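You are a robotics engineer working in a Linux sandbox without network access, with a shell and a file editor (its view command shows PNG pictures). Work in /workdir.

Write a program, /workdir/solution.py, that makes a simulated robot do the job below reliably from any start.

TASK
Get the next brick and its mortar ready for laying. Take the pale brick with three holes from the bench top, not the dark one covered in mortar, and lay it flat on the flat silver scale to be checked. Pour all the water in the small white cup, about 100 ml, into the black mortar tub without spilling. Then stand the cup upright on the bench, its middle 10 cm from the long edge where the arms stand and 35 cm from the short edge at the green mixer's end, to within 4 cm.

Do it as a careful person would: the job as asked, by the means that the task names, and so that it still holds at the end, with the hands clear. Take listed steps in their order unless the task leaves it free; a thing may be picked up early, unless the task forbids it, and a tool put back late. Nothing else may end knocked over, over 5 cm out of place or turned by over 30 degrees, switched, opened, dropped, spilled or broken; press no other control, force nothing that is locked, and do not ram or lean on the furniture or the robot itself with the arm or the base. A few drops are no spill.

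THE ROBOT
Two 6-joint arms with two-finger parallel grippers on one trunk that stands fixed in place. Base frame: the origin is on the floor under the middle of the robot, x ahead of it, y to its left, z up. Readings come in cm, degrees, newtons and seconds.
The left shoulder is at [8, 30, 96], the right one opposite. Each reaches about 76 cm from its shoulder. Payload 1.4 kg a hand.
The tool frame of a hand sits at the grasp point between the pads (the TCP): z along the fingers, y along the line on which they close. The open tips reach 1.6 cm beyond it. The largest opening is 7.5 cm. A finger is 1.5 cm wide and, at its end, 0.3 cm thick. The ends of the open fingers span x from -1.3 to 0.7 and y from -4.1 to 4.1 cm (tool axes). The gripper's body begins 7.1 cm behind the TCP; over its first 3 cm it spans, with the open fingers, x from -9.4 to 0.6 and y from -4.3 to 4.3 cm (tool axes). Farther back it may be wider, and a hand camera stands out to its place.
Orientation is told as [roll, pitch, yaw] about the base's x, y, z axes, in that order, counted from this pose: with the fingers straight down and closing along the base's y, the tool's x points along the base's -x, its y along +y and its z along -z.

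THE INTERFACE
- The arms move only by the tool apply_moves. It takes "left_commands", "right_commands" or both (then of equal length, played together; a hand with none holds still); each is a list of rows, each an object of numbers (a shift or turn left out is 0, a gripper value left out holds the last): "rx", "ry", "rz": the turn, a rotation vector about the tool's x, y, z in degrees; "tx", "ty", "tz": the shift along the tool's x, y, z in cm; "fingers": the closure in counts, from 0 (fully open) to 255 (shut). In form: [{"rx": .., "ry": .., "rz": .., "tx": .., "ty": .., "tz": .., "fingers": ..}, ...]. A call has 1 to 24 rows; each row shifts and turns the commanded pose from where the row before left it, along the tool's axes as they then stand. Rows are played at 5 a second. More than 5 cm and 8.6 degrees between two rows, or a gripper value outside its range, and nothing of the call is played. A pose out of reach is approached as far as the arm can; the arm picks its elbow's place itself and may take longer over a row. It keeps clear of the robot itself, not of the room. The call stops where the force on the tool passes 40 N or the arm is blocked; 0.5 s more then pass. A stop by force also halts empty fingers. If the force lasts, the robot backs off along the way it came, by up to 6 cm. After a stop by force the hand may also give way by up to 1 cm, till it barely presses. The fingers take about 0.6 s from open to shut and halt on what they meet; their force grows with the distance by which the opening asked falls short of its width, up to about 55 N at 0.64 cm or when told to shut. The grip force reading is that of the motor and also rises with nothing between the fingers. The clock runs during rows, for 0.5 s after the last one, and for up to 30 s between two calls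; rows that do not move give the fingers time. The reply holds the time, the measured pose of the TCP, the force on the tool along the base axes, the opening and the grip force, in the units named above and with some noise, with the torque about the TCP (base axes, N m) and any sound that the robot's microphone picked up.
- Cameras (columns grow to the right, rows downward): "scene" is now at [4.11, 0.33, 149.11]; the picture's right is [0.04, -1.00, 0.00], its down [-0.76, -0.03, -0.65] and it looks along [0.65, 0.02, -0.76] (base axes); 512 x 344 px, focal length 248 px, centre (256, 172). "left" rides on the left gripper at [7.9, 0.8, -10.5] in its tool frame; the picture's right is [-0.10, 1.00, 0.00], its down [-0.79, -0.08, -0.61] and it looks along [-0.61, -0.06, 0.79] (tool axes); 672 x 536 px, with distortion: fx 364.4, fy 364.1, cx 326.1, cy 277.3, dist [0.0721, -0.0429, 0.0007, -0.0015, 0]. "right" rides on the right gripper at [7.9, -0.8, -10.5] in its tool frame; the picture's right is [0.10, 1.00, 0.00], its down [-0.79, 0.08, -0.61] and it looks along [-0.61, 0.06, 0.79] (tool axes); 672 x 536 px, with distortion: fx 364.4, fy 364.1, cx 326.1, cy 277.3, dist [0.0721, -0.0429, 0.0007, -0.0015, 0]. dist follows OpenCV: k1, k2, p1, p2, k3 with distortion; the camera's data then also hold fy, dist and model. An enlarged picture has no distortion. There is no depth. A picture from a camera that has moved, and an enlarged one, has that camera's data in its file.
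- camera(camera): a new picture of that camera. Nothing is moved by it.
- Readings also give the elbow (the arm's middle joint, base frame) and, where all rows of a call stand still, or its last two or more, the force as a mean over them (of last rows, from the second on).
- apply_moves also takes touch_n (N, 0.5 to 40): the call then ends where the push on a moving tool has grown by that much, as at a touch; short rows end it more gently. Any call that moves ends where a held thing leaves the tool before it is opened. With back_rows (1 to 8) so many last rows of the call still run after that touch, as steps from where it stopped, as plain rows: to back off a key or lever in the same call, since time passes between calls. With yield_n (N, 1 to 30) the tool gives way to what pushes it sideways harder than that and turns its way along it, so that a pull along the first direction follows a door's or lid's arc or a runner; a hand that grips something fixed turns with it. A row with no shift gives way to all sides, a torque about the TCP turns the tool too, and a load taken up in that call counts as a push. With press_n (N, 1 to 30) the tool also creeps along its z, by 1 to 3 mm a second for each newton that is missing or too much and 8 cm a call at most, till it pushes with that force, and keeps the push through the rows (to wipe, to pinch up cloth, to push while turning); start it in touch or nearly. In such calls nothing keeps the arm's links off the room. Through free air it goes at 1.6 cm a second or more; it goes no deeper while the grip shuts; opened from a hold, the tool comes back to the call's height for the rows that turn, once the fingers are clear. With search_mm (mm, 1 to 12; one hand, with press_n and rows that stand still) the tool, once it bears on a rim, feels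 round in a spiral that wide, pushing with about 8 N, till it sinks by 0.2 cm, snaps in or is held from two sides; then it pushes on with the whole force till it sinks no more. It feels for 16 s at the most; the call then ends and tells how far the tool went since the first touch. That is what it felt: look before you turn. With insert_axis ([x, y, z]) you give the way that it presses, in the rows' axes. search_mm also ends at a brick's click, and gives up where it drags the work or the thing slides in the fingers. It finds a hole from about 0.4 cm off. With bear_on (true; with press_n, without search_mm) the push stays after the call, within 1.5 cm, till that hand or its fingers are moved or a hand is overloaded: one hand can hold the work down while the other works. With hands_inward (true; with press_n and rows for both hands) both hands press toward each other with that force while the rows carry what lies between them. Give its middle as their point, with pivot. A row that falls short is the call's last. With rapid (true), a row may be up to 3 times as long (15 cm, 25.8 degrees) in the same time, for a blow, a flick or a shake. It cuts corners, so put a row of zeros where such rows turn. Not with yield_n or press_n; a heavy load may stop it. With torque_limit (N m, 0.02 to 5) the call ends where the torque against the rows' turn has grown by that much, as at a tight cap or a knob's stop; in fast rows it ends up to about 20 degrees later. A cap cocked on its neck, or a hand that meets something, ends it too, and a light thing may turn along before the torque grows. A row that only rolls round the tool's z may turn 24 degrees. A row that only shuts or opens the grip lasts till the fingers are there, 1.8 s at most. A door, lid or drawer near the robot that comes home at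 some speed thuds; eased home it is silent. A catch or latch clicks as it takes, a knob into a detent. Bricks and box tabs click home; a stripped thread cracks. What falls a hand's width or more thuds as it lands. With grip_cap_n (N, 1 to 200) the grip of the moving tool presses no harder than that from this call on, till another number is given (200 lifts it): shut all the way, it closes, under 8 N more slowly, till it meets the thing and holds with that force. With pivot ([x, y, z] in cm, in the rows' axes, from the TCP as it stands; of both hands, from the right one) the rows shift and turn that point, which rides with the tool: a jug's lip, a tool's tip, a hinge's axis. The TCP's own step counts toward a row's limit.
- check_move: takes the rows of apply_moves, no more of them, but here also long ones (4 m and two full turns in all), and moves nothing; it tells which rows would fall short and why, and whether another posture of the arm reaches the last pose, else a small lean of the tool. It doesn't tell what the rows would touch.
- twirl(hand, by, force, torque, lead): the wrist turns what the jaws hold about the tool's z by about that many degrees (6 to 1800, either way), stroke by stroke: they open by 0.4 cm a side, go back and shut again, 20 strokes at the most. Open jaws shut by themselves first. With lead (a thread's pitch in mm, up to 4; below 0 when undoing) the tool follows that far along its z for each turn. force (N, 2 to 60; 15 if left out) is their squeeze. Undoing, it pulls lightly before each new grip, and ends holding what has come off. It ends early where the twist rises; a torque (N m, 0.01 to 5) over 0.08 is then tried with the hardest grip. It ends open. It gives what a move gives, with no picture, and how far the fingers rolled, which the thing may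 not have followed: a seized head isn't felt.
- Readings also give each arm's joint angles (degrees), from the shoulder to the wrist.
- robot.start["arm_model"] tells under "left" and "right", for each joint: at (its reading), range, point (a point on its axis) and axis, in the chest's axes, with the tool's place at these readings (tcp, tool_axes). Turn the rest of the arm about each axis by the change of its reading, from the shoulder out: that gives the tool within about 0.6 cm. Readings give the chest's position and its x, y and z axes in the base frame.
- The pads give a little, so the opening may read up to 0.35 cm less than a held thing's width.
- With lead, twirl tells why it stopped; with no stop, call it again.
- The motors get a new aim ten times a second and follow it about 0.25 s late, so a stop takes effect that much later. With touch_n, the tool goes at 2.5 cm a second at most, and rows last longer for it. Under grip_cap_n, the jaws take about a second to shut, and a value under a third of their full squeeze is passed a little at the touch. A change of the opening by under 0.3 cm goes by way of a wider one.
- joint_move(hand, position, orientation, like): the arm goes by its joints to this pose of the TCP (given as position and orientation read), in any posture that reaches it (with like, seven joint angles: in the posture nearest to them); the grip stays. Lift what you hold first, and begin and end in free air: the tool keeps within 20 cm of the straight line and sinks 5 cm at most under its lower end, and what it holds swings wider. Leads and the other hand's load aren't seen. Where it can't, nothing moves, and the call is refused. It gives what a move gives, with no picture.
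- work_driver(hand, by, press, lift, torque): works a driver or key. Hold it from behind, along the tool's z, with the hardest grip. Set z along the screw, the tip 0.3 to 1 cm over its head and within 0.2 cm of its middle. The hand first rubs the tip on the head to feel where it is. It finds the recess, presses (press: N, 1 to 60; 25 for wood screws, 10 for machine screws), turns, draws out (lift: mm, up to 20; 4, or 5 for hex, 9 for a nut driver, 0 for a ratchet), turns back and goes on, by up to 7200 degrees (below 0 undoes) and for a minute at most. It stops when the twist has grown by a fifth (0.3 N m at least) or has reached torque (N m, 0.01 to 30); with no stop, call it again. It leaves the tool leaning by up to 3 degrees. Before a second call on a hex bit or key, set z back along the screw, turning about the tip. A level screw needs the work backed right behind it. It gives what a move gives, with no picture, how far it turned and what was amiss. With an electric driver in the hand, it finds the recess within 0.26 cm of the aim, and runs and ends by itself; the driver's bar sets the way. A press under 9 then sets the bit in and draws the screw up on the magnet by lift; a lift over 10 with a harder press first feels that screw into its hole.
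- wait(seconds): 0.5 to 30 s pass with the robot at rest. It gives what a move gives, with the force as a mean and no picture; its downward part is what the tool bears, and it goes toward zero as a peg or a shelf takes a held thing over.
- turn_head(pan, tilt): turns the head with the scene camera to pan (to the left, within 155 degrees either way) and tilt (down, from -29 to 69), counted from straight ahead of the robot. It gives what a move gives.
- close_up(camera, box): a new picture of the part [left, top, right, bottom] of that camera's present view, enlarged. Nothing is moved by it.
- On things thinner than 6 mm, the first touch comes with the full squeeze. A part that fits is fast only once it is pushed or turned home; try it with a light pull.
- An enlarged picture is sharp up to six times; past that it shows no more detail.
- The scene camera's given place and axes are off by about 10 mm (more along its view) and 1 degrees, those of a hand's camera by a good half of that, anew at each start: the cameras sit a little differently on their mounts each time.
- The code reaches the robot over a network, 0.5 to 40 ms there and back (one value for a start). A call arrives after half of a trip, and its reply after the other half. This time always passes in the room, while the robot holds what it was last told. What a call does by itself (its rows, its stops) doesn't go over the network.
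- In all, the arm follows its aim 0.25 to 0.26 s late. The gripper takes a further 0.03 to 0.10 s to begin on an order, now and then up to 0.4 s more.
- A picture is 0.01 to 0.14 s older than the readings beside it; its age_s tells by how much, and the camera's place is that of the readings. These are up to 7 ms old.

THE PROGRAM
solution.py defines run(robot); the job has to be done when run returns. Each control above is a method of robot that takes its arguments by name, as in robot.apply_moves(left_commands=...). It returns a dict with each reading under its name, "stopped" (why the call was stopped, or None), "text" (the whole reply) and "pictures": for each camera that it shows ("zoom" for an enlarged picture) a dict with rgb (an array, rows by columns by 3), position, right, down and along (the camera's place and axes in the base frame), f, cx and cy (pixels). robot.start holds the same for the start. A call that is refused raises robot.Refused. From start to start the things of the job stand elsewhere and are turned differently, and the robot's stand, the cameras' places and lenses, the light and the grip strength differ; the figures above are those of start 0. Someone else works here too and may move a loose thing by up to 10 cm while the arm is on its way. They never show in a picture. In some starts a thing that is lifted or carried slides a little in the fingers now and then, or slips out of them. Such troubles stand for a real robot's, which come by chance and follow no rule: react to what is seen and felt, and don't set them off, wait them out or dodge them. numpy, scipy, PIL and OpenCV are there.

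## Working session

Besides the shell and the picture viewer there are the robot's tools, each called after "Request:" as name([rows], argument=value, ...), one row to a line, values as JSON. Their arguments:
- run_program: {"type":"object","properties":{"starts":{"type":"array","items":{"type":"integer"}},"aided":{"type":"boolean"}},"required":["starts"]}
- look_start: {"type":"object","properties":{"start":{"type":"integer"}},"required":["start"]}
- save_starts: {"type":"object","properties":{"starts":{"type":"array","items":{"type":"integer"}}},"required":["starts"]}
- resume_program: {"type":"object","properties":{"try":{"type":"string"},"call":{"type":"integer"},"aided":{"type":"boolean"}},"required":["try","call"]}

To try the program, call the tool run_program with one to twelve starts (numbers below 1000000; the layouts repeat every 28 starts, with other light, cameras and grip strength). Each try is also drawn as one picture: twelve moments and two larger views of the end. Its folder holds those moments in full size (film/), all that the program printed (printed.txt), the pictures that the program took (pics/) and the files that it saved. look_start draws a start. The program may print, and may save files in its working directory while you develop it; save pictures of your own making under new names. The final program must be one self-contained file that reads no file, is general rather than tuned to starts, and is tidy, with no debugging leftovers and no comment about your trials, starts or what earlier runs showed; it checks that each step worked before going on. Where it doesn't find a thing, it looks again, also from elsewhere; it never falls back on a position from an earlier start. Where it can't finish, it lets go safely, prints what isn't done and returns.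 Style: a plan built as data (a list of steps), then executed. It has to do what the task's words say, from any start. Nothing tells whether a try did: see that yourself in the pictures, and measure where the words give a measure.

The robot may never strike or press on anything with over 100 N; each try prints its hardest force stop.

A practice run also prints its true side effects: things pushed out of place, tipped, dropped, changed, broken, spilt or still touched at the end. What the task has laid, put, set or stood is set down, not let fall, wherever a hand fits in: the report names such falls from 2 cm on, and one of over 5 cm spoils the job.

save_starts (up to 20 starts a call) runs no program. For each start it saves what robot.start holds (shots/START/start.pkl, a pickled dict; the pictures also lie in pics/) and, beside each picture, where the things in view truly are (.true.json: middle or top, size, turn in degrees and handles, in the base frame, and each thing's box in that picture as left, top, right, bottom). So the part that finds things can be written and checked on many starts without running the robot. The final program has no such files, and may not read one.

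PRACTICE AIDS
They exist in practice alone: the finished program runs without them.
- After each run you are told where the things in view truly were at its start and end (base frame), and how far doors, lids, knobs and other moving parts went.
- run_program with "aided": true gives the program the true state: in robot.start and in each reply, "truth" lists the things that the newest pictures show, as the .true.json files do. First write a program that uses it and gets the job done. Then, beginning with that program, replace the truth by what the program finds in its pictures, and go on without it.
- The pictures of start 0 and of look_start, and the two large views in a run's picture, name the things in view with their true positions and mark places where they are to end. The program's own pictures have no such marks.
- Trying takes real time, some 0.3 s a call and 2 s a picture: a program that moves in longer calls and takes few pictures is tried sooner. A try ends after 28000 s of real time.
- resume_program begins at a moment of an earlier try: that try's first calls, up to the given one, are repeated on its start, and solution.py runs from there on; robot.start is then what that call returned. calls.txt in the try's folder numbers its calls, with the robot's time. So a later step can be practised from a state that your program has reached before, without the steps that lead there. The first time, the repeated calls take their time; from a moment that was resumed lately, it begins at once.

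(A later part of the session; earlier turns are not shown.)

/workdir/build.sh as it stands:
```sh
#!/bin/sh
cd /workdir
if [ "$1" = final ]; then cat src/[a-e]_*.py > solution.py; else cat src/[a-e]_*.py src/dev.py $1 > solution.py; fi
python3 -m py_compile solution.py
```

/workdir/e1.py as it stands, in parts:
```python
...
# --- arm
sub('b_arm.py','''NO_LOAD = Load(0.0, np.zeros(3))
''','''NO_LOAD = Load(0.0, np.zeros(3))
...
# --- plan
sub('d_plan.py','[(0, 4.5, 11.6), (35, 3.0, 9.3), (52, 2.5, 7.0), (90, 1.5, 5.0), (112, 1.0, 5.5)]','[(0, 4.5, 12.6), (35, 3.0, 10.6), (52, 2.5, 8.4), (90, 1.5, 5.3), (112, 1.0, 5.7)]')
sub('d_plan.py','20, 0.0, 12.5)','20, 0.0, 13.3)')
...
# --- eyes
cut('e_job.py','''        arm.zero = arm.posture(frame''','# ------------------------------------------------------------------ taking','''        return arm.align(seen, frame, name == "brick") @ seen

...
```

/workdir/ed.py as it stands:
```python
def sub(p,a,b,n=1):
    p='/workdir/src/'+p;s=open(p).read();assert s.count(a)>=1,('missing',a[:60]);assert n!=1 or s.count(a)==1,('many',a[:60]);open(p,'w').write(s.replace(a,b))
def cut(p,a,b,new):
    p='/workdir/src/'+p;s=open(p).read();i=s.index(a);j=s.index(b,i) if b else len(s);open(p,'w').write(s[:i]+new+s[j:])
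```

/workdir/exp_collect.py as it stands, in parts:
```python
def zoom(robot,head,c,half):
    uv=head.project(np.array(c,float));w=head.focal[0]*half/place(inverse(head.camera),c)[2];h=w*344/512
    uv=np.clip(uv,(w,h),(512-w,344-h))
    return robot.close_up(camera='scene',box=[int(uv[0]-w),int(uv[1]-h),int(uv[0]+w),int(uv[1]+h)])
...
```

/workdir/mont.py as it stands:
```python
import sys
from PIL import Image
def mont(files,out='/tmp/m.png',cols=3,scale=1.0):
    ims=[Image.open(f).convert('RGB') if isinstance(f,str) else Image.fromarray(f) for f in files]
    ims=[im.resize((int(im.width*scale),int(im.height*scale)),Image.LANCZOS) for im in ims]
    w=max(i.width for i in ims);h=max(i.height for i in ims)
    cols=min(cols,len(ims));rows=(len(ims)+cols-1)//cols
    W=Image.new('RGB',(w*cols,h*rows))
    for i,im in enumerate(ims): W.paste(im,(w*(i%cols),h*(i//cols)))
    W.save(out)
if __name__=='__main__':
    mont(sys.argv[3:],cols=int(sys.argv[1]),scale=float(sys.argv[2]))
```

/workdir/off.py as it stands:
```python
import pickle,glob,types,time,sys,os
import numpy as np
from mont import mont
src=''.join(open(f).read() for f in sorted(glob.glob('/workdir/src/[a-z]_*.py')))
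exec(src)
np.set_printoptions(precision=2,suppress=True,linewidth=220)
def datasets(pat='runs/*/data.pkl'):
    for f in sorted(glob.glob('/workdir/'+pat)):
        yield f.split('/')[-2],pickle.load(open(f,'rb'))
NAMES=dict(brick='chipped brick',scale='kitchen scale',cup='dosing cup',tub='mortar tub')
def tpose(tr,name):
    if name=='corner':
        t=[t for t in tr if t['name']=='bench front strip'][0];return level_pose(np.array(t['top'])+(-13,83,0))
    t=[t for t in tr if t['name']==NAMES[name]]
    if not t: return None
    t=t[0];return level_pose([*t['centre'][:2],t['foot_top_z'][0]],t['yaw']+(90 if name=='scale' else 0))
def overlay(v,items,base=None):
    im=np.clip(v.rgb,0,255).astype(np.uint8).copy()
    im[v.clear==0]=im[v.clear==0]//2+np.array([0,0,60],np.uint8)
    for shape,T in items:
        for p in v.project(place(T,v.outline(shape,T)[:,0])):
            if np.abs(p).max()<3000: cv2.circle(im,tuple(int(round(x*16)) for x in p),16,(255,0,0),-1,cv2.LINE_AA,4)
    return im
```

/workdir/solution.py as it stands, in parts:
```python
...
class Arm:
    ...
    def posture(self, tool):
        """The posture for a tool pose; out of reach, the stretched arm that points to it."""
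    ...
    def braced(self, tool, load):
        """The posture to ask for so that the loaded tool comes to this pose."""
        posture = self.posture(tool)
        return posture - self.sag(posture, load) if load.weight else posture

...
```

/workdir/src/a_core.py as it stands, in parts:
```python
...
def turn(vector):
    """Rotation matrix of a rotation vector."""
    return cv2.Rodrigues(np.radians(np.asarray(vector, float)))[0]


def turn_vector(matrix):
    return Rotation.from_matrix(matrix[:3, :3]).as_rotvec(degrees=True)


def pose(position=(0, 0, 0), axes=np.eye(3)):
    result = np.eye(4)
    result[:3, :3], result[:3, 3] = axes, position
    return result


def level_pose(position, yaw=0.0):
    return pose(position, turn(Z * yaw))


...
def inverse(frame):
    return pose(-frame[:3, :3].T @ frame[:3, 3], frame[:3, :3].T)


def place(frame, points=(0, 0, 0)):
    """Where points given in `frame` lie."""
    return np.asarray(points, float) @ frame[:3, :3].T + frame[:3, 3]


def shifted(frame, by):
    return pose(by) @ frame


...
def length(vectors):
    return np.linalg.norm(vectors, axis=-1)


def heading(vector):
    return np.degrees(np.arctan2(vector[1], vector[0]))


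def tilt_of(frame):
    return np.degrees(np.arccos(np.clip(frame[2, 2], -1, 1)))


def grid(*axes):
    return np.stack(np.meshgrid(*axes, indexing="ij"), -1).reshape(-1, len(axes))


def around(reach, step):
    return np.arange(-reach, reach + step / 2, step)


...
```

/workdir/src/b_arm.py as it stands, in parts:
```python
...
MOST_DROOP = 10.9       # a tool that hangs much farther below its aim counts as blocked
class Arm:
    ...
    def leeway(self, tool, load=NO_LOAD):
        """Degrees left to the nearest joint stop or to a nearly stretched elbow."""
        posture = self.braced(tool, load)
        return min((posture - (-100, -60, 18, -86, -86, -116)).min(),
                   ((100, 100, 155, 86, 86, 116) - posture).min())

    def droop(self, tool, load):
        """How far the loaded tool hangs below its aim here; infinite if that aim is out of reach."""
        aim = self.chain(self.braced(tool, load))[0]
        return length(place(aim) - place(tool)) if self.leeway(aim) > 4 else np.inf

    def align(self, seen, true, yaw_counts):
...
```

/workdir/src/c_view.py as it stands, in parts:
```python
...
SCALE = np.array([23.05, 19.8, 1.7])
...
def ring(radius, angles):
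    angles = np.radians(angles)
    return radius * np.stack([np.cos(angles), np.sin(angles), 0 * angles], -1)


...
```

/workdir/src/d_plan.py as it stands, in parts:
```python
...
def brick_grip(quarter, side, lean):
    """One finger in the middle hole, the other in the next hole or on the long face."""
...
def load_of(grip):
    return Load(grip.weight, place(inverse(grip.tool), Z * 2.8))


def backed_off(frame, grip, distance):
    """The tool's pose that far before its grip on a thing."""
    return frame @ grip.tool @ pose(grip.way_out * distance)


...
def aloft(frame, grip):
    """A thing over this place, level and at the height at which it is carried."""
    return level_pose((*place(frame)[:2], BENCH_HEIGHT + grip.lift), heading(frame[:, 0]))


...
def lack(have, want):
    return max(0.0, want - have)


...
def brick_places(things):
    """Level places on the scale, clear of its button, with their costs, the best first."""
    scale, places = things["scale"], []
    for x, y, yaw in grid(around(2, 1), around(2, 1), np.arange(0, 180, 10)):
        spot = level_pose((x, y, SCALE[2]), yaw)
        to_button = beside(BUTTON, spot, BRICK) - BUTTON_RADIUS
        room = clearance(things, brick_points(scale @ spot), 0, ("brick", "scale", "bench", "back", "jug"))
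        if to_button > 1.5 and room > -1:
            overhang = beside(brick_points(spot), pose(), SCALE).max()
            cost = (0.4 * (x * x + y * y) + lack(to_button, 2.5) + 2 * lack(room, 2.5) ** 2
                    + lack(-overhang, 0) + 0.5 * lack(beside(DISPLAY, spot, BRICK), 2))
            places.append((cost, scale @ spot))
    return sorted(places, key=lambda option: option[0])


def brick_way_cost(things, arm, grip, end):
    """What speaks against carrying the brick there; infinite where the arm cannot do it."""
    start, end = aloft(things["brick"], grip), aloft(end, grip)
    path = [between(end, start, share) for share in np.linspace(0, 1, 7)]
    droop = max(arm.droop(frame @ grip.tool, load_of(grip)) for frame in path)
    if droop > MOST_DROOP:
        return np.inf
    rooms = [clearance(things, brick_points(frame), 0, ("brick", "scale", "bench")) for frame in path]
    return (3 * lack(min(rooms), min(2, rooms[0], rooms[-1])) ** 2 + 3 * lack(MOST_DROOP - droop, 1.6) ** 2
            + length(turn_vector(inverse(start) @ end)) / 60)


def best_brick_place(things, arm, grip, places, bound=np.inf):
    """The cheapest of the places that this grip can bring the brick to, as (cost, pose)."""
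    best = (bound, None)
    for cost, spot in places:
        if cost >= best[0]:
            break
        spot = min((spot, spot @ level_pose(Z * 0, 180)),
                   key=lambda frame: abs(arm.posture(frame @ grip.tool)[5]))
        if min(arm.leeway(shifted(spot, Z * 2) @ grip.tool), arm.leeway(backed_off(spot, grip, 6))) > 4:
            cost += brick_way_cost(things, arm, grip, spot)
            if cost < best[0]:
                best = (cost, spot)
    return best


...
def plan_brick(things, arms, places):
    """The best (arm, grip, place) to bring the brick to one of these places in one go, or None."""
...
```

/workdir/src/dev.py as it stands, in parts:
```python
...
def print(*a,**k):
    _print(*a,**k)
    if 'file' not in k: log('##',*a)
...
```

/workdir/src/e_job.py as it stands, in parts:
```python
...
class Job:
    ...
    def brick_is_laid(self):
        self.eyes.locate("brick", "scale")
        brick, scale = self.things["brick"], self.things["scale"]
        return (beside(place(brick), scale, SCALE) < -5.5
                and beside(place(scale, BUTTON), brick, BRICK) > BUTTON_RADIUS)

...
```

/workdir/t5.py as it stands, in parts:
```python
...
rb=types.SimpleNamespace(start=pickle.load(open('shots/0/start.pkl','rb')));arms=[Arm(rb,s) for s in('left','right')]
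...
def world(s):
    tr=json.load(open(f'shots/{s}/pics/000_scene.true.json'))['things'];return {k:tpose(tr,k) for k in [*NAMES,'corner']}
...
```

Request:
run_program(starts=[14,15,16,17])

```text
start 14: the program ran to its end; ended at 191 s after 138 calls; force stops 0; side effects: none; picture: runs/034_start14/film.png
truly, at the start (base frame, cm): chipped brick middle [45.5, -40.2, 90.8], turned -148.0 degrees; kitchen scale middle [51.0, -18.6, 88.9], turned -90.0 degrees; dosing cup middle [39.8, 3.8, 92.3], turned -165.0 degrees; mortar tub middle [55.0, 1.4, 92.8], turned -90.0 degrees; bench front strip top [45.5, -28.0, 88.0], turned -90.0 degrees; gauging trowel middle [43.0, -80.5, 90.8], turned -90.0 degrees; top tool chest drawer middle [50.2, 11.5, 64.6], slid to 0.0 (shut 0.0, open 37.5); belt direction switch middle [71.7, -60.6, 94.4], turned to -35.0 degrees (shut -35.0, open 35.0); measuring jug middle [68.0, 9.5, 95.2], turned 90.0 degrees; belt speed switch middle [71.7, -67.2, 94.4], turned to -35.0 degrees (shut -35.0, open 35.0)
truly, at the end (base frame, cm): chipped brick middle [50.4, -18.0, 92.6], turned -89.0 degrees; kitchen scale middle [51.0, -18.6, 88.9], turned -90.0 degrees; dosing cup middle [43.0, 19.3, 92.3], turned -123.0 degrees; mortar tub middle [55.0, 1.4, 92.8], turned -90.0 degrees; bench front strip top [45.5, -28.0, 88.0], turned -90.0 degrees; gauging trowel middle [43.0, -80.5, 90.8], turned -90.0 degrees; kitchen scale tare button middle [42.3, -25.1, 89.9], slid to -0.0 (shut 0.0, open 0.2)
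truly, parts that move: top tool chest drawer slides from 0 (shut) to 375 (open) mm: 0 at the start, 0 to 0 on the way, 0 at the end; belt direction switch turns from -35 (shut) to 35 (open) degrees: -35 at the start, -35 to -35 on the way, -35 at the end; belt speed switch turns from -35 (shut) to 35 (open) degrees: -35 at the start, -35 to -35 on the way, -35 at the end; mixer switch turns from -60 (shut) to 60 (open) degrees: -60 at the start, -60 to -60 on the way, -60 at the end; kitchen scale tare button slides from 0 (shut) to 2 (open) mm: -0 at the start, -0 to -0 on the way, -0 at the end; belt start button slides from 0 (shut) to 4 (open) mm: -0 at the start, -0 to -0 on the way, -0 at the end; belt stop button slides from 0 (shut) to 4 (open) mm: -0 at the start, -0 to -0 on the way, -0 at the end; emergency stop slides from 0 (shut) to 7 (open) mm: 0 at the start, 0 to 0 on the way, 0 at the end
All done.

start 15: the program ran to its end; ended at 214 s after 150 calls; force stops 0; side effects: none; picture: runs/034_start15/film.png
truly, at the start (base frame, cm): chipped brick middle [44.5, -52.8, 90.8], turned -115.0 degrees; kitchen scale middle [56.0, -29.6, 88.9], turned -90.0 degrees; dosing cup middle [42.5, 1.0, 92.3], turned 75.0 degrees; mortar tub middle [60.0, -9.6, 92.8], turned -90.0 degrees; bench front strip top [50.5, -28.0, 88.0], turned -90.0 degrees; gauging trowel middle [48.0, -80.5, 90.8], turned -90.0 degrees; kitchen scale tare button middle [47.3, -36.1, 89.9], slid to -0.0 (shut 0.0, open 0.2); top tool chest drawer middle [55.2, 11.5, 64.6], slid to 0.0 (shut 0.0, open 37.5)
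truly, at the end (base frame, cm): chipped brick middle [56.1, -29.5, 92.6], turned -90.0 degrees; kitchen scale middle [56.0, -29.6, 88.9], turned -90.0 degrees; dosing cup middle [46.7, 17.9, 92.3], turned 84.0 degrees; mortar tub middle [60.0, -9.6, 92.8], turned -90.0 degrees; bench front strip top [50.5, -28.0, 88.0], turned -90.0 degrees; gauging trowel middle [48.0, -80.5, 90.8], turned -90.0 degrees; kitchen scale tare button middle [47.3, -36.1, 89.9], slid to -0.0 (shut 0.0, open 0.2)
truly, parts that move: kitchen scale tare button slides from 0 (shut) to 2 (open) mm: -0 at the start, -0 to -0 on the way, -0 at the end; top tool chest drawer slides from 0 (shut) to 375 (open) mm: 0 at the start, 0 to 0 on the way, 0 at the end; mixer switch turns from -60 (shut) to 60 (open) degrees: -60 at the start, -60 to -60 on the way, -60 at the end; belt start button slides from 0 (shut) to 4 (open) mm: -0 at the start, -0 to -0 on the way, -0 at the end; belt stop button slides from 0 (shut) to 4 (open) mm: -0 at the start, -0 to -0 on the way, -0 at the end; belt direction switch turns from -35 (shut) to 35 (open) degrees: -35 at the start, -35 to -35 on the way, -35 at the end; belt speed switch turns from -35 (shut) to 35 (open) degrees: -35 at the start, -35 to -35 on the way, -35 at the end; emergency stop slides from 0 (shut) to 7 (open) mm: 0 at the start, 0 to 0 on the way, 0 at the end
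lay the pale brick flat on the scale: the brick is no longer before the hand
All done.

start 16: the program ran to its end; ended at 260 s after 187 calls; force stops 0; side effects: none; picture: runs/034_start16/film.png
truly, at the start (base frame, cm): chipped brick middle [55.2, -26.7, 90.8], turned 92.0 degrees; kitchen scale middle [55.0, -2.4, 88.9], turned -92.0 degrees; dosing cup middle [46.7, 17.1, 92.3], turned -74.0 degrees; mortar tub middle [60.0, 17.5, 92.8], turned -90.0 degrees; bench front strip top [50.5, -8.0, 88.0], turned -90.0 degrees; kitchen scale tare button middle [46.1, -8.5, 89.9], slid to -0.0 (shut 0.0, open 0.2); gauging trowel middle [48.0, -60.5, 90.8], turned -90.0 degrees; top tool chest drawer middle [55.2, 31.5, 64.6], slid to 0.0 (shut 0.0, open 37.5); measuring jug middle [73.0, 25.6, 95.2], turned 90.0 degrees; second tool chest drawer middle [55.2, 31.5, 51.0], slid to 0.0 (shut 0.0, open 37.5)
truly, at the end (base frame, cm): chipped brick middle [52.9, -4.4, 92.6], turned 108.0 degrees; kitchen scale middle [55.0, -2.4, 88.9], turned -92.0 degrees; dosing cup middle [48.1, 40.0, 92.3], turned -38.0 degrees; mortar tub middle [60.0, 17.5, 92.8], turned -90.0 degrees; bench front strip top [50.5, -8.0, 88.0], turned -90.0 degrees; gauging trowel middle [48.0, -60.5, 90.8], turned -90.0 degrees
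truly, parts that move: kitchen scale tare button slides from 0 (shut) to 2 (open) mm: -0 at the start, -0 to -0 on the way, -0 at the end; top tool chest drawer slides from 0 (shut) to 375 (open) mm: 0 at the start, 0 to 0 on the way, 0 at the end; second tool chest drawer slides from 0 (shut) to 375 (open) mm: 0 at the start, 0 to 0 on the way, 0 at the end; belt direction switch turns from -35 (shut) to 35 (open) degrees: -35 at the start, -35 to -35 on the way, -35 at the end; belt speed switch turns from -35 (shut) to 35 (open) degrees: -35 at the start, -35 to -35 on the way, -35 at the end; emergency stop slides from 0 (shut) to 7 (open) mm: 0 at the start, 0 to 0 on the way, 0 at the end; feed power switch turns from 0 (shut) to 90 (open) degrees: 90 at the start, 90 to 90 on the way, 90 at the end; belt start button slides from 0 (shut) to 4 (open) mm: -0 at the start, -0 to -0 on the way, -0 at the end
lay the pale brick flat on the scale: the brick cannot be brought over the scale as it is held
All done.

start 17: the program ran to its end; ended at 195 s after 139 calls; force stops 0; side effects: none; picture: runs/034_start17/film.png
truly, at the start (base frame, cm): chipped brick middle [56.0, -33.4, 90.8], turned -2.0 degrees; kitchen scale middle [53.8, -12.9, 88.9], turned -67.0 degrees; dosing cup middle [43.0, 10.0, 92.3], turned 90.0 degrees; mortar tub middle [60.0, 11.1, 92.8], turned -90.0 degrees; bench front strip top [50.5, -28.0, 88.0], turned -90.0 degrees; top tool chest drawer middle [55.2, 11.5, 64.6], slid to 0.0 (shut 0.0, open 37.5); measuring jug middle [73.0, 19.1, 95.2], turned 90.0 degrees
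truly, at the end (base frame, cm): chipped brick middle [53.6, -12.7, 92.6], turned -6.0 degrees; kitchen scale middle [53.8, -12.9, 88.9], turned -67.0 degrees; dosing cup middle [47.1, 19.6, 92.3], turned 116.0 degrees; mortar tub middle [60.0, 11.1, 92.8], turned -90.0 degrees; bench front strip top [50.5, -28.0, 88.0], turned -90.0 degrees; gauging trowel middle [48.0, -80.5, 90.8], turned -90.0 degrees
truly, parts that move: top tool chest drawer slides from 0 (shut) to 375 (open) mm: 0 at the start, 0 to 0 on the way, 0 at the end; mixer switch turns from -60 (shut) to 60 (open) degrees: -60 at the start, -60 to -60 on the way, -60 at the end; kitchen scale tare button slides from 0 (shut) to 2 (open) mm: -0 at the start, -0 to -0 on the way, -0 at the end; belt direction switch turns from -35 (shut) to 35 (open) degrees: -35 at the start, -35 to -35 on the way, -35 at the end; belt speed switch turns from -35 (shut) to 35 (open) degrees: -35 at the start, -35 to -35 on the way, -35 at the end; emergency stop slides from 0 (shut) to 7 (open) mm: 0 at the start, 0 to 0 on the way, 0 at the end; feed power switch turns from 0 (shut) to 90 (open) degrees: 90 at the start, 90 to 90 on the way, 90 at the end; belt start button slides from 0 (shut) to 4 (open) mm: -0 at the start, -0 to -0 on the way, -0 at the end
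All done.
```

View /workdir/runs/034_start16/film.png

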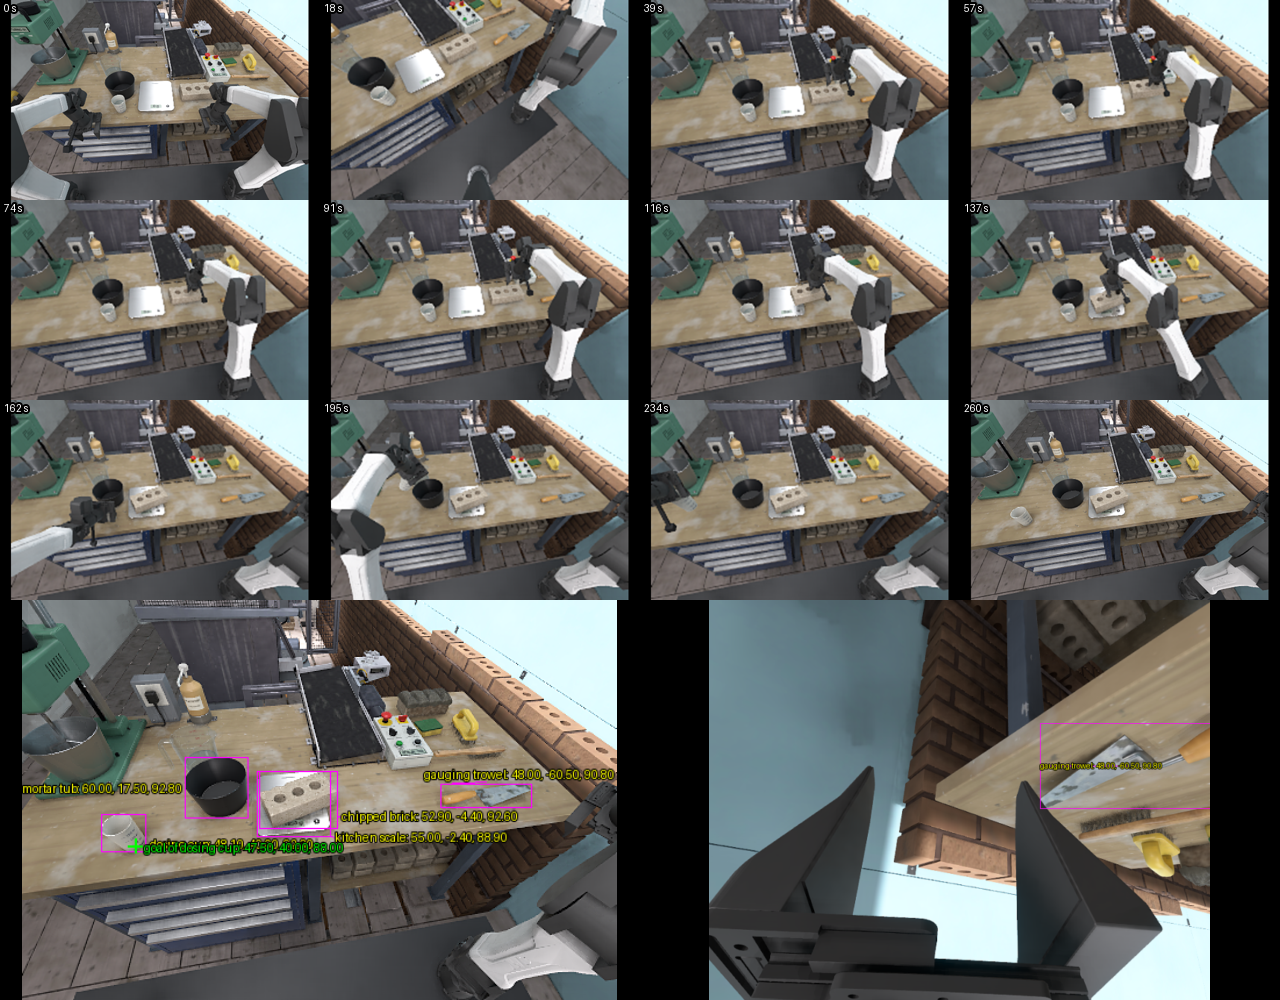

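```bash
cd /workdir && cat > ends.py <<'E'
import glob,sys
from mont import mont
fs=[]
for d in sys.argv[1:]:
    z=sorted(glob.glob(f'{d}/pics/*zoom.png'));fs+=[z[-3],z[-1]]
mont(fs,cols=4,scale=.7)
E
python3 ends.py runs/034_*
```

```text
(no output)
```

View /tmp/m.png

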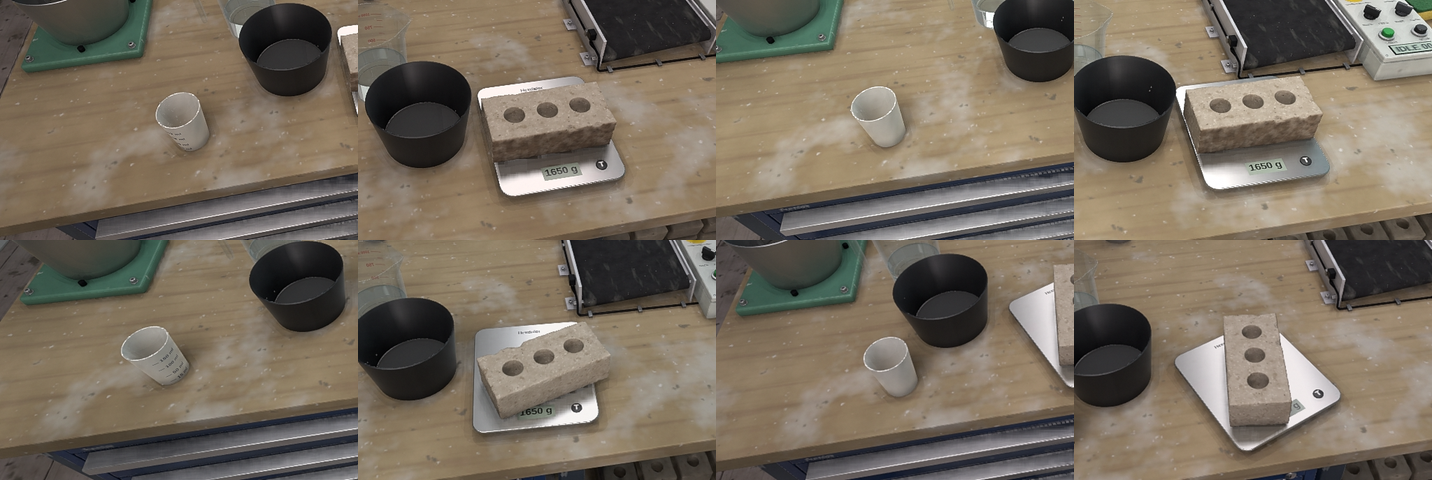

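```bash
cd /workdir && echo "wrapped=lambda a,p=360:(a+p/2)%p-p/2" >> off.py && cat > t13.py <<'E'
from t5 import *
a=arms[1]
# droop against distance and lean, for both kinds of grip
for q,side in ((1,1),(1,-1),(0,1),(0,-1)):
  print('grip',q,side)
  for d in (48,50,52,53,54,56,58,60):
    row=[]
    for lean in (24,30,36,42,48,54):
        out=[]
        for w,l in ((16.2,4.7),(10,1.7)):
            g=brick_grip(q,side,lean)._replace(weight=w,lift=l)
            T=aloft(level_pose(a.root+ring(d,30),30-90*q),g)@g.tool
            out.append(a.droop(T,load_of(g)))
        row.append('%4.1f/%3.1f'%tuple(out))
    print(d,*row)
  if q==0: break
E
python3 t13.py
```

```text
grip 1 1
48  7.8/4.9  9.1/5.7 10.5/6.5 11.9/7.3 13.1/8.1 14.2/8.7
50  8.1/5.1  9.4/5.9 10.8/6.7 12.2/7.5 13.5/8.3 14.6/9.0
52  inf/5.2  9.7/6.1 11.1/6.9 12.5/7.7 13.8/8.5 15.0/9.2
53  inf/5.3  9.8/6.2 11.3/7.0 12.7/7.9 14.0/8.6 15.2/9.3
54  inf/inf  9.9/6.3 11.5/7.1 12.9/8.0 14.2/8.8 15.4/9.5
56  inf/inf  inf/inf 11.7/7.3 13.2/8.2 14.6/9.0 15.8/9.7
58  inf/inf  inf/inf  inf/7.5 13.6/8.4 15.0/9.2 16.2/10.0
60  inf/inf  inf/inf  inf/inf  inf/8.6 15.4/9.5 16.7/10.3
grip 1 -1
48  7.8/4.9  9.1/5.7 10.5/6.5 11.9/7.3 13.1/8.1 14.2/8.7
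50  8.1/5.1  9.4/5.9 10.8/6.7 12.2/7.5 13.5/8.3 14.6/9.0
52  inf/5.2  9.7/6.1 11.1/6.9 12.5/7.7 13.8/8.5 15.0/9.2
53  inf/5.3  9.8/6.2 11.3/7.0 12.7/7.9 14.0/8.6 15.2/9.3
54  inf/inf  9.9/6.3 11.5/7.1 12.9/8.0 14.2/8.8 15.4/9.5
56  inf/inf  inf/inf 11.7/7.3 13.2/8.2 14.6/9.0 15.8/9.7
58  inf/inf  inf/inf  inf/7.5 13.6/8.4 15.0/9.2 16.2/10.0
60  inf/inf  inf/inf  inf/inf  inf/8.6 15.4/9.5 16.7/10.3
grip 0 1
48  7.8/4.9  9.1/5.7 10.5/6.5 11.8/7.3 13.1/8.0 14.2/8.7
50  8.0/5.1  9.4/5.9 10.8/6.7 12.2/7.5 13.4/8.3 14.6/8.9
52  inf/5.2  9.7/6.1 11.1/6.9 12.5/7.7 13.8/8.5 15.0/9.2
53  inf/5.3  9.8/6.2 11.3/7.0 12.7/7.8 14.0/8.6 15.2/9.3
54  inf/inf  9.9/6.3 11.4/7.1 12.9/8.0 14.2/8.7 15.4/9.4
56  inf/inf  inf/inf 11.7/7.3 13.2/8.2 14.6/9.0 15.8/9.7
58  inf/inf  inf/inf  inf/7.5 13.5/8.4 15.0/9.2 16.2/10.0
60  inf/inf  inf/inf  inf/inf  inf/8.6 15.3/9.5 16.6/10.2
```

```bash
cd /workdir && python3 - <<'E'
from ed import *
sub('d_plan.py','grid(around(2, 1), around(2, 1), np.arange(0, 180, 10))','grid(around(3.6, 1.2), around(3.6, 1.2), np.arange(0, 180, 10))')
sub('d_plan.py','''    return (3 * lack(min(rooms), min(2, rooms[0], rooms[-1])) ** 2 + 3 * lack(MOST_DROOP - droop, 1.6) ** 2
            + length(turn_vector(inverse(start) @ end)) / 60)
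''','''    return (3 * lack(min(rooms), min(2, rooms[0], rooms[-1])) ** 2 + 3 * lack(MOST_DROOP - droop, 1.6) ** 2
            + lack(arm.leeway(end @ grip.tool, load_of(grip)), 16) / 3
            + length(turn_vector(inverse(start) @ end)) / 60)
''')
sub('e_job.py','scale, SCALE) < -5.5','scale, SCALE) < -4.5')
E
cat > t14.py <<'E'
from t5 import *
from multiprocessing import Pool
def one(c):
    if isinstance(c,int): th=world(c)
    else:
        th=world(6);sx,sy,byaw=c
        th['scale']=level_pose((sx,sy,88),-2);th['tub']=level_pose((60,sy+20,88));th['cup']=level_pose((46.7,sy+19.5,88));th['brick']=level_pose((54,sy-24.5,88),byaw)
    t0=time.time();pl=brick_places(th);t1=time.time();p=plan_brick(th,arms,pl);t2=time.time()
    if not p: return f'{c} none {t2-t0:.1f}s'
    a,g,sp=p;r=inverse(th['scale'])@sp;offs=[]
    for dl,dz in ((-3,.6),(3,.6),(-2,1.2),(0,-.4)):
        g2=g._replace(tool=shifted(g.tool,Z*dz)@pose(axes=turn(Y*-dl)))
        s2=best_brick_place(th,a,g2,pl)[1];offs.append(None if s2 is None else round(float(length(place(inverse(th['scale'])@s2)[:2])),1))
    T=aloft(sp,g)@g.tool
    return f'{c} w{g.width:.1f} lean {180-tilt_of(g.tool):.0f} at {place(r)[:2].round(1)} {heading(r[:,0]):.0f} droop {a.droop(T,load_of(g)):.1f} lee {a.leeway(T,load_of(g)):.0f} {offs} {t1-t0:.1f}+{t2-t1:.1f}s'
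if __name__=='__main__':
    print('\n'.join(Pool().map(one,[*range(14),*[(x,y,b) for x,y in ((55,-2.4),(56,0),(56,3),(58,3)) for b in (92,10)]],1)))
E
OMP_NUM_THREADS=1 timeout 500 python3 t14.py
```

```text
0 w2.1 lean 32 at [-1.2 -0. ] 110 droop 10.3 lee 11 [2.7, None, 2.4, 1.2] 0.7+1.9s
1 w2.1 lean 26 at [0. 0.] 90 droop 7.7 lee 19 [1.2, 0.0, 1.2, 0.0] 0.9+0.2s
2 w2.1 lean 28 at [0. 0.] 90 droop 9.0 lee 22 [None, 0.0, 4.3, 0.0] 0.9+0.2s
3 w2.1 lean 28 at [-1.2 -0. ] 90 droop 9.3 lee 19 [None, 0.0, None, 1.2] 0.9+0.4s
4 w2.1 lean 34 at [0. 0.] 150 droop 9.8 lee 21 [0.0, 0.0, 0.0, 0.0] 1.0+0.7s
5 w2.1 lean 24 at [0. 0.] 90 droop 7.6 lee 18 [3.6, 0.0, 3.6, 0.0] 0.9+0.3s
6 w2.9 lean 36 at [-1.2 -1.2] 160 droop 10.4 lee 15 [2.4, None, 2.4, 1.7] 0.8+3.2s
7 w2.1 lean 32 at [0. 0.] 90 droop 9.7 lee 24 [None, None, None, 0.0] 0.8+2.1s
8 w2.1 lean 28 at [0. 0.] -90 droop 9.3 lee 20 [None, 0.0, 3.6, 0.0] 0.9+0.4s
9 w2.1 lean 32 at [0. 0.] -90 droop 9.2 lee 31 [0.0, None, 0.0, 0.0] 0.9+2.2s
10 w2.9 lean 28 at [0.  1.2] 180 droop 9.4 lee 17 [None, 1.2, None, 0.0] 1.1+1.4s
11 w2.9 lean 30 at [-1.2  0. ] -10 droop 9.7 lee 17 [None, 1.7, None, 1.2] 1.1+2.3s
12 w2.1 lean 28 at [-1.2  0. ] -80 droop 9.4 lee 14 [None, 1.2, None, 1.2] 0.7+1.1s
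13 w2.9 lean 30 at [0. 0.] -30 droop 9.3 lee 21 [0.0, 1.2, 0.0, 0.0] 0.9+0.4s
(55, -2.4, 92) w2.1 lean 30 at [-2.4 -1.2] 100 droop 10.0 lee 11 [None, 2.4, None, 2.7] 0.9+4.6s
(55, -2.4, 10) w2.9 lean 32 at [-3.6  1.2] 0 droop 10.2 lee 13 [None, 3.6, None, 3.8] 0.9+2.7s
(56, 0, 92) w2.1 lean 32 at [-2.4 -2.4] 100 droop 10.6 lee 7 [None, 3.8, None, 3.4] 0.8+4.4s
(56, 0, 10) none 4.3s
(56, 3, 92) none 3.7s
(56, 3, 10) none 3.4s
(58, 3, 92) none 3.5s
(58, 3, 10) none 3.5s
```

```bash
cd /workdir && cmp solution.py final_v1.py && echo "solution.py = final_v1"; diff <(cat src/[a-e]_*.py) final_v1.py | head -20; cat > t15.py <<'E'
from t5 import *
a=arms[1]
print(np.array(rb.start['arm_model']['right']['range']).round().tolist(), np.round(rb.start['right_joint angles']), a.posture(a.reading).round())
for d,lean in ((45,24),(47,24),(49,24),(51,24),(50,28),(53,28),(55,28),(54,32),(56,32),(57,34)):
    g=brick_grip(1,1,lean);T=aloft(level_pose(a.root+ring(d,30),30-90),g)@g.tool
    print(d,lean,a.posture(T).round(),a.braced(T,load_of(g)).round(),'lee %.0f'%a.leeway(T,load_of(g)),'droop %.1f'%a.droop(T,load_of(g)))
for L in (2,3,7,11):
    th=world(L);a,g,sp=plan_brick(th,arms,brick_places(th))
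    g2=g._replace(tool=shifted(g.tool,Z*.6)@pose(axes=turn(Y*3)))
    print(L,round(180-tilt_of(g.tool)),round(180-tilt_of(g2.tool)),[(a.braced(aloft(f,g)@x.tool,load_of(x)).round()[2:4].tolist(),round(a.droop(aloft(f,g)@x.tool,load_of(x)),1)) for x in (g,g2) for f in (th['brick'],sp)])
E
python3 t15.py | sed 's/np.float64//g'
```

```text
solution.py = final_v1
718c718
<     for x, y, yaw in grid(around(3.6, 1.2), around(3.6, 1.2), np.arange(0, 180, 10)):
---
>     for x, y, yaw in grid(around(2, 1), around(2, 1), np.arange(0, 180, 10)):
739d738
<             + lack(arm.leeway(end @ grip.tool, load_of(grip)), 16) / 3
1251c1250
<         return (beside(place(brick), scale, SCALE) < -4.5
---
>         return (beside(place(brick), scale, SCALE) < -5.5
[[-148.0, 173.0], [-88.0, 118.0], [0.0, 0.0], [2.0, 175.0], [-88.0, 88.0], [2.0, 178.0], [-118.0, 118.0]] [ -0.   8.   0. 118.  53.  90.  -0.] [ -0.   8. 105.  67.  -0.   0.]
45 24 [34. 27. 59. 71. -1. -3.] [34. 22. 55. 65. -4. -2.] lee 21 droop 7.4
47 24 [33. 32. 51. 73. -1. -3.] [33. 27. 47. 68. -4. -2.] lee 18 droop 7.7
49 24 [33. 38. 41. 77. -1. -3.] [33. 33. 37. 72. -4. -2.] lee 14 droop 7.9
51 24 [33. 46. 28. 82. -1. -3.] [33. 40. 25. 77. -4. -2.] lee 7 droop 8.2
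50 28 [33. 36. 45. 71. -2. -3.] [33. 31. 42. 64. -4. -2.] lee 22 droop 9.0
53 28 [33. 47. 27. 78. -1. -3.] [33. 41. 23. 71. -4. -2.] lee 5 droop 9.3
55 28 [33. 61.  0. 91. -1. -3.] [33. 55. -3. 84. -4. -1.] lee -21 droop inf
54 32 [33. 44. 33. 71. -2. -3.] [33. 38. 30. 62. -4. -1.] lee 12 droop 10.5
56 32 [33. 54. 15. 79. -2. -3.] [33. 48. 11. 71. -4. -1.] lee -7 droop inf
57 34 [33. 55. 14. 77. -2. -2.] [33. 49. 10. 68. -4. -1.] lee -8 droop inf
2 28 25 [([51.0, 62.0], (8.2)), ([42.0, 64.0], (9.0)), ([44.0, 70.0], (7.5)), ([32.0, 73.0], (8.2))]
3 28 25 [([56.0, 63.0], (8.4)), ([37.0, 66.0], (9.3)), ([50.0, 70.0], (7.8)), ([26.0, 76.0], (8.5))]
7 32 29 [([30.0, 62.0], (10.7)), ([42.0, 59.0], (9.7)), ([15.0, 75.0], inf), ([33.0, 68.0], (8.9))]
11 30 27 [([66.0, 59.0], (7.3)), ([35.0, 67.0], (9.7)), ([61.0, 66.0], (6.7)), ([24.0, 76.0], (9.0))]
```

```bash
cd /workdir && python3 - <<'E'
import glob,re,numpy as np
np.set_printoptions(precision=1,suppress=True,linewidth=200)
R=[]
for f in sorted(glob.glob('runs/01[23]_*/log.txt')+glob.glob('runs/02[89]_*/log.txt')+glob.glob('runs/03[0-3]*/log.txt')):
    nom=None
    for l in open(f):
        m=re.match(r'== take brick \w+ w(\S+) \[(.*?)\] lean (\S+)',l)
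        if m: nom=[*map(float,m[2].split()),float(m[3])];w=float(m[1]);H=[]
        m=re.match(r'  (?:held|SLID) brick \[(.*?)\] lean (\S+)',l)
        if m: H.append([*map(float,m[1].split()),float(m[2])])
        if l.startswith('== put') and nom: R.append([w,nom[3],*(np.array(H[1])-nom)[2:],*(np.array(H[-1])-nom)[2:]]);nom=None
R=np.array(R);print(len(R))
for n,c in zip('w lean dz_lift dlean_lift dz_end dlean_end'.split(),R.T): print(n,np.percentile(c,[0,10,50,90,100]))
E
```

```text
Traceback (most recent call last):
  File "<stdin>", line 11, in <module>
IndexError: list index out of range
```

```bash
cd /workdir && python3 - <<'E'
import glob,re,numpy as np
np.set_printoptions(precision=1,suppress=True,linewidth=200)
R=[]
for f in sorted(glob.glob('runs/01[23]_*/log.txt')+glob.glob('runs/02[89]_*/log.txt')+glob.glob('runs/03[0-3]*/log.txt')):
    nom=None;H=[]
    for l in open(f):
        m=re.match(r'== take brick \w+ w(\S+) \[(.*?)\] lean (\S+)',l)
        if m: nom=[*map(float,m[2].split()),float(m[3])];w=float(m[1]);H=[]
        m=re.match(r'  (?:held|SLID) brick \[(.*?)\] lean (\S+)',l)
        if m: H.append([*map(float,m[1].split()),float(m[2])])
        if l.startswith('== put') and nom:
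            if len(H)>1: R.append([w,nom[3],*(np.array(H[1])-nom)[2:],*(np.array(H[-1])-nom)[2:]])
            nom=None
R=np.array(R);print(len(R))
for n,c in zip('w lean dz_lift dlean_lift dz_end dlean_end'.split(),R.T): print(n,np.percentile(c,[0,10,50,90,100]))
E
```

```text
37
w [2.1 2.1 2.1 2.9 2.9]
lean [24. 26. 30. 34. 40.]
dz_lift [-0.4 -0.3 -0.2  0.1  0.3]
dlean_lift [-2.  -1.  -0.4  0.   0.3]
dz_end [-0.3 -0.3 -0.1  0.4  1. ]
dlean_end [-2.3 -1.5 -0.5  0.   0.4]
```

```bash
cd /workdir && python3 - <<'E'
from ed import *
cut('b_arm.py','''        """Degrees left to the nearest joint stop''','''    def droop''','''        """Degrees left to the nearest joint stop; those of a nearly stretched elbow count less."""
        posture = self.braced(tool, load)
        below = (posture - (-100, -60, 6, -86, -86, -116)) * (1, 1, 0.55, 1, 1, 1)
        return min(below.min(), ((100, 100, 155, 86, 86, 116) - posture).min())

''')
sub('b_arm.py','''        return length(place(aim) - place(tool)) if self.leeway(aim) > 4 else np.inf
''','''        return length(place(aim) - place(tool)) if self.leeway(tool, load) > 2 else np.inf
''')
sub('d_plan.py','''            + lack(arm.leeway(end @ grip.tool, load_of(grip)), 16) / 3
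''','''            + lack(min(arm.leeway(frame @ grip.tool, load_of(grip)) for frame in (start, end)), 16) ** 2 / 8
''')
sub('d_plan.py','''        if min(arm.leeway(shifted(spot, Z * 2) @ grip.tool), arm.leeway(backed_off(spot, grip, 6))) > 4:
            cost += brick_way_cost(things, arm, grip, spot)
''','''        if arm.leeway(backed_off(spot, grip, 3)) > 0:
            cost += brick_way_cost(things, arm, grip, spot) + lack(arm.leeway(backed_off(spot, grip, 6)), 6)
''')
E
sed -i 's/((-3,.6),(3,.6),(-2,1.2),(0,-.4))/((-2,.3),(.5,.3),(-2.3,1.0),(0,-.4))/' t14.py
OMP_NUM_THREADS=1 timeout 500 python3 t14.py; python3 t5.py | sed 's/.*s | l/l/' 
```

```text
0 w2.1 lean 32 at [-1.2 -0. ] 110 droop 10.3 lee 13 [2.4, 1.2, 2.4, 1.2] 0.8+3.8s
1 w2.1 lean 26 at [0. 0.] 90 droop 7.7 lee 19 [0.0, 0.0, 1.2, 0.0] 0.9+0.2s
2 w2.1 lean 28 at [0. 0.] 90 droop 9.0 lee 20 [1.2, 0.0, 1.2, 0.0] 0.9+0.4s
3 w2.1 lean 28 at [-1.2 -0. ] 90 droop 9.3 lee 17 [2.4, 1.2, 2.4, 1.2] 0.9+0.7s
4 w2.1 lean 34 at [0. 0.] 150 droop 9.8 lee 19 [0.0, 0.0, 1.2, 0.0] 0.5+0.6s
5 w2.1 lean 24 at [0. 0.] 100 droop 7.7 lee 20 [1.2, 0.0, 2.4, 0.0] 0.5+1.1s
6 w2.9 lean 34 at [-1.2 -0. ] 170 droop 10.6 lee 14 [2.7, 1.2, 3.8, 1.2] 0.5+4.2s
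7 w2.1 lean 32 at [0. 0.] 90 droop 9.7 lee 20 [0.0, 0.0, 0.0, 0.0] 0.6+2.5s
8 w2.1 lean 28 at [0. 0.] -90 droop 9.3 lee 17 [1.2, 0.0, 2.4, 0.0] 0.5+2.0s
9 w2.1 lean 32 at [0. 0.] -90 droop 9.2 lee 31 [0.0, 0.0, 0.0, 0.0] 0.5+2.9s
10 w2.9 lean 30 at [0. 0.] 170 droop 9.6 lee 19 [1.7, 0.0, 1.7, 0.0] 0.5+2.8s
11 w2.9 lean 30 at [-1.2  1.2] 0 droop 10.0 lee 15 [2.7, 1.7, 3.8, 1.2] 0.6+3.7s
12 w2.1 lean 30 at [-1.2  0. ] -90 droop 9.8 lee 18 [2.4, 1.2, 2.4, 0.0] 0.7+4.5s
13 w2.9 lean 30 at [0. 0.] -30 droop 9.3 lee 21 [0.0, 0.0, 0.0, 0.0] 0.9+1.4s
(55, -2.4, 92) w2.1 lean 30 at [-2.4 -1.2] 110 droop 10.1 lee 13 [3.8, 2.7, 4.3, 2.7] 0.8+8.9s
(55, -2.4, 10) w2.9 lean 34 at [-2.4  1.2] 0 droop 10.8 lee 13 [3.8, 2.7, 3.8, 2.7] 0.9+5.1s
(56, 0, 92) w2.1 lean 32 at [-2.4 -2.4] 100 droop 10.6 lee 11 [4.3, 3.4, 4.3, 3.4] 0.9+8.1s
(56, 0, 10) w2.9 lean 34 at [-3.6  1.2] 0 droop 10.8 lee 8 [None, 3.6, None, 3.8] 0.8+2.7s
(56, 3, 92) w2.1 lean 32 at [-2.4 -3.6] 110 droop 10.8 lee 7 [None, 3.8, None, 4.3] 0.8+3.2s
(56, 3, 10) none 1.8s
(58, 3, 92) none 2.2s
(58, 3, 10) none 1.6s
l cup 1 goal 1 pour yaw -38 d -55 s0 | r cup 1 goal 1 pour - [44.5  9. ] 4.4s
l cup 1 goal 1 pour yaw -10 d 55 s0 | r cup 1 goal 1 pour yaw 13 d -55 s1 [39.5  1. ] 1.4s
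l cup 1 goal 1 pour - | r cup 1 goal 1 pour yaw 40 d 55 s0 [44.5  0. ] 1.5s
l cup 1 goal 1 pour yaw -44 d -55 s1 | r cup 1 goal 1 pour - [44.5  4. ] 1.7s
l cup 1 goal 1 pour yaw -35 d -65 s0 | r cup 1 goal 1 pour - [44.5  1. ] 1.8s
l cup 1 goal 1 pour yaw -41 d -55 s0 | r cup 1 goal 1 pour - [39.5  9. ] 2.5s
l cup 1 goal 1 pour yaw -36 d -55 s0 | r cup 1 goal 0 pour - [44.5 13. ] 5.7s
l cup 1 goal 1 pour yaw -50 d -55 s1 | r cup 1 goal 1 pour yaw 22 d -65 s0 [44.5 13. ] 3.9s
l cup 1 goal 1 pour yaw -18 d 65 s1 | r cup 1 goal 0 pour yaw 40 d 65 s2 [44.5 -2. ] 3.6s
l cup 1 goal 1 pour yaw -3 d 55 s1 | r cup 1 goal 0 pour - [44.5  3. ] 5.2s
l cup 1 goal 1 pour yaw 7 d 55 s1 | r cup 1 goal 1 pour - [39.5  5. ] 4.7s
l cup 1 goal 1 pour yaw -41 d -55 s1 | r cup 1 goal 0 pour - [44.5  9. ] 5.6s
l cup 1 goal 1 pour yaw -2 d 55 s1 | r cup 1 goal 0 pour - [44.5  6. ] 5.3s
l cup 1 goal 1 pour yaw -22 d 65 s2 | r cup 1 goal 1 pour yaw 36 d 65 s0 [44.5  0. ] 2.3s
```

```bash
cd /workdir && python3 - <<'E'
from ed import *
sub('d_plan.py','cost = (0.4 * (x * x + y * y)','cost = (0.7 * (x * x + y * y)')
E
./build.sh
```

```text
(no output)
```

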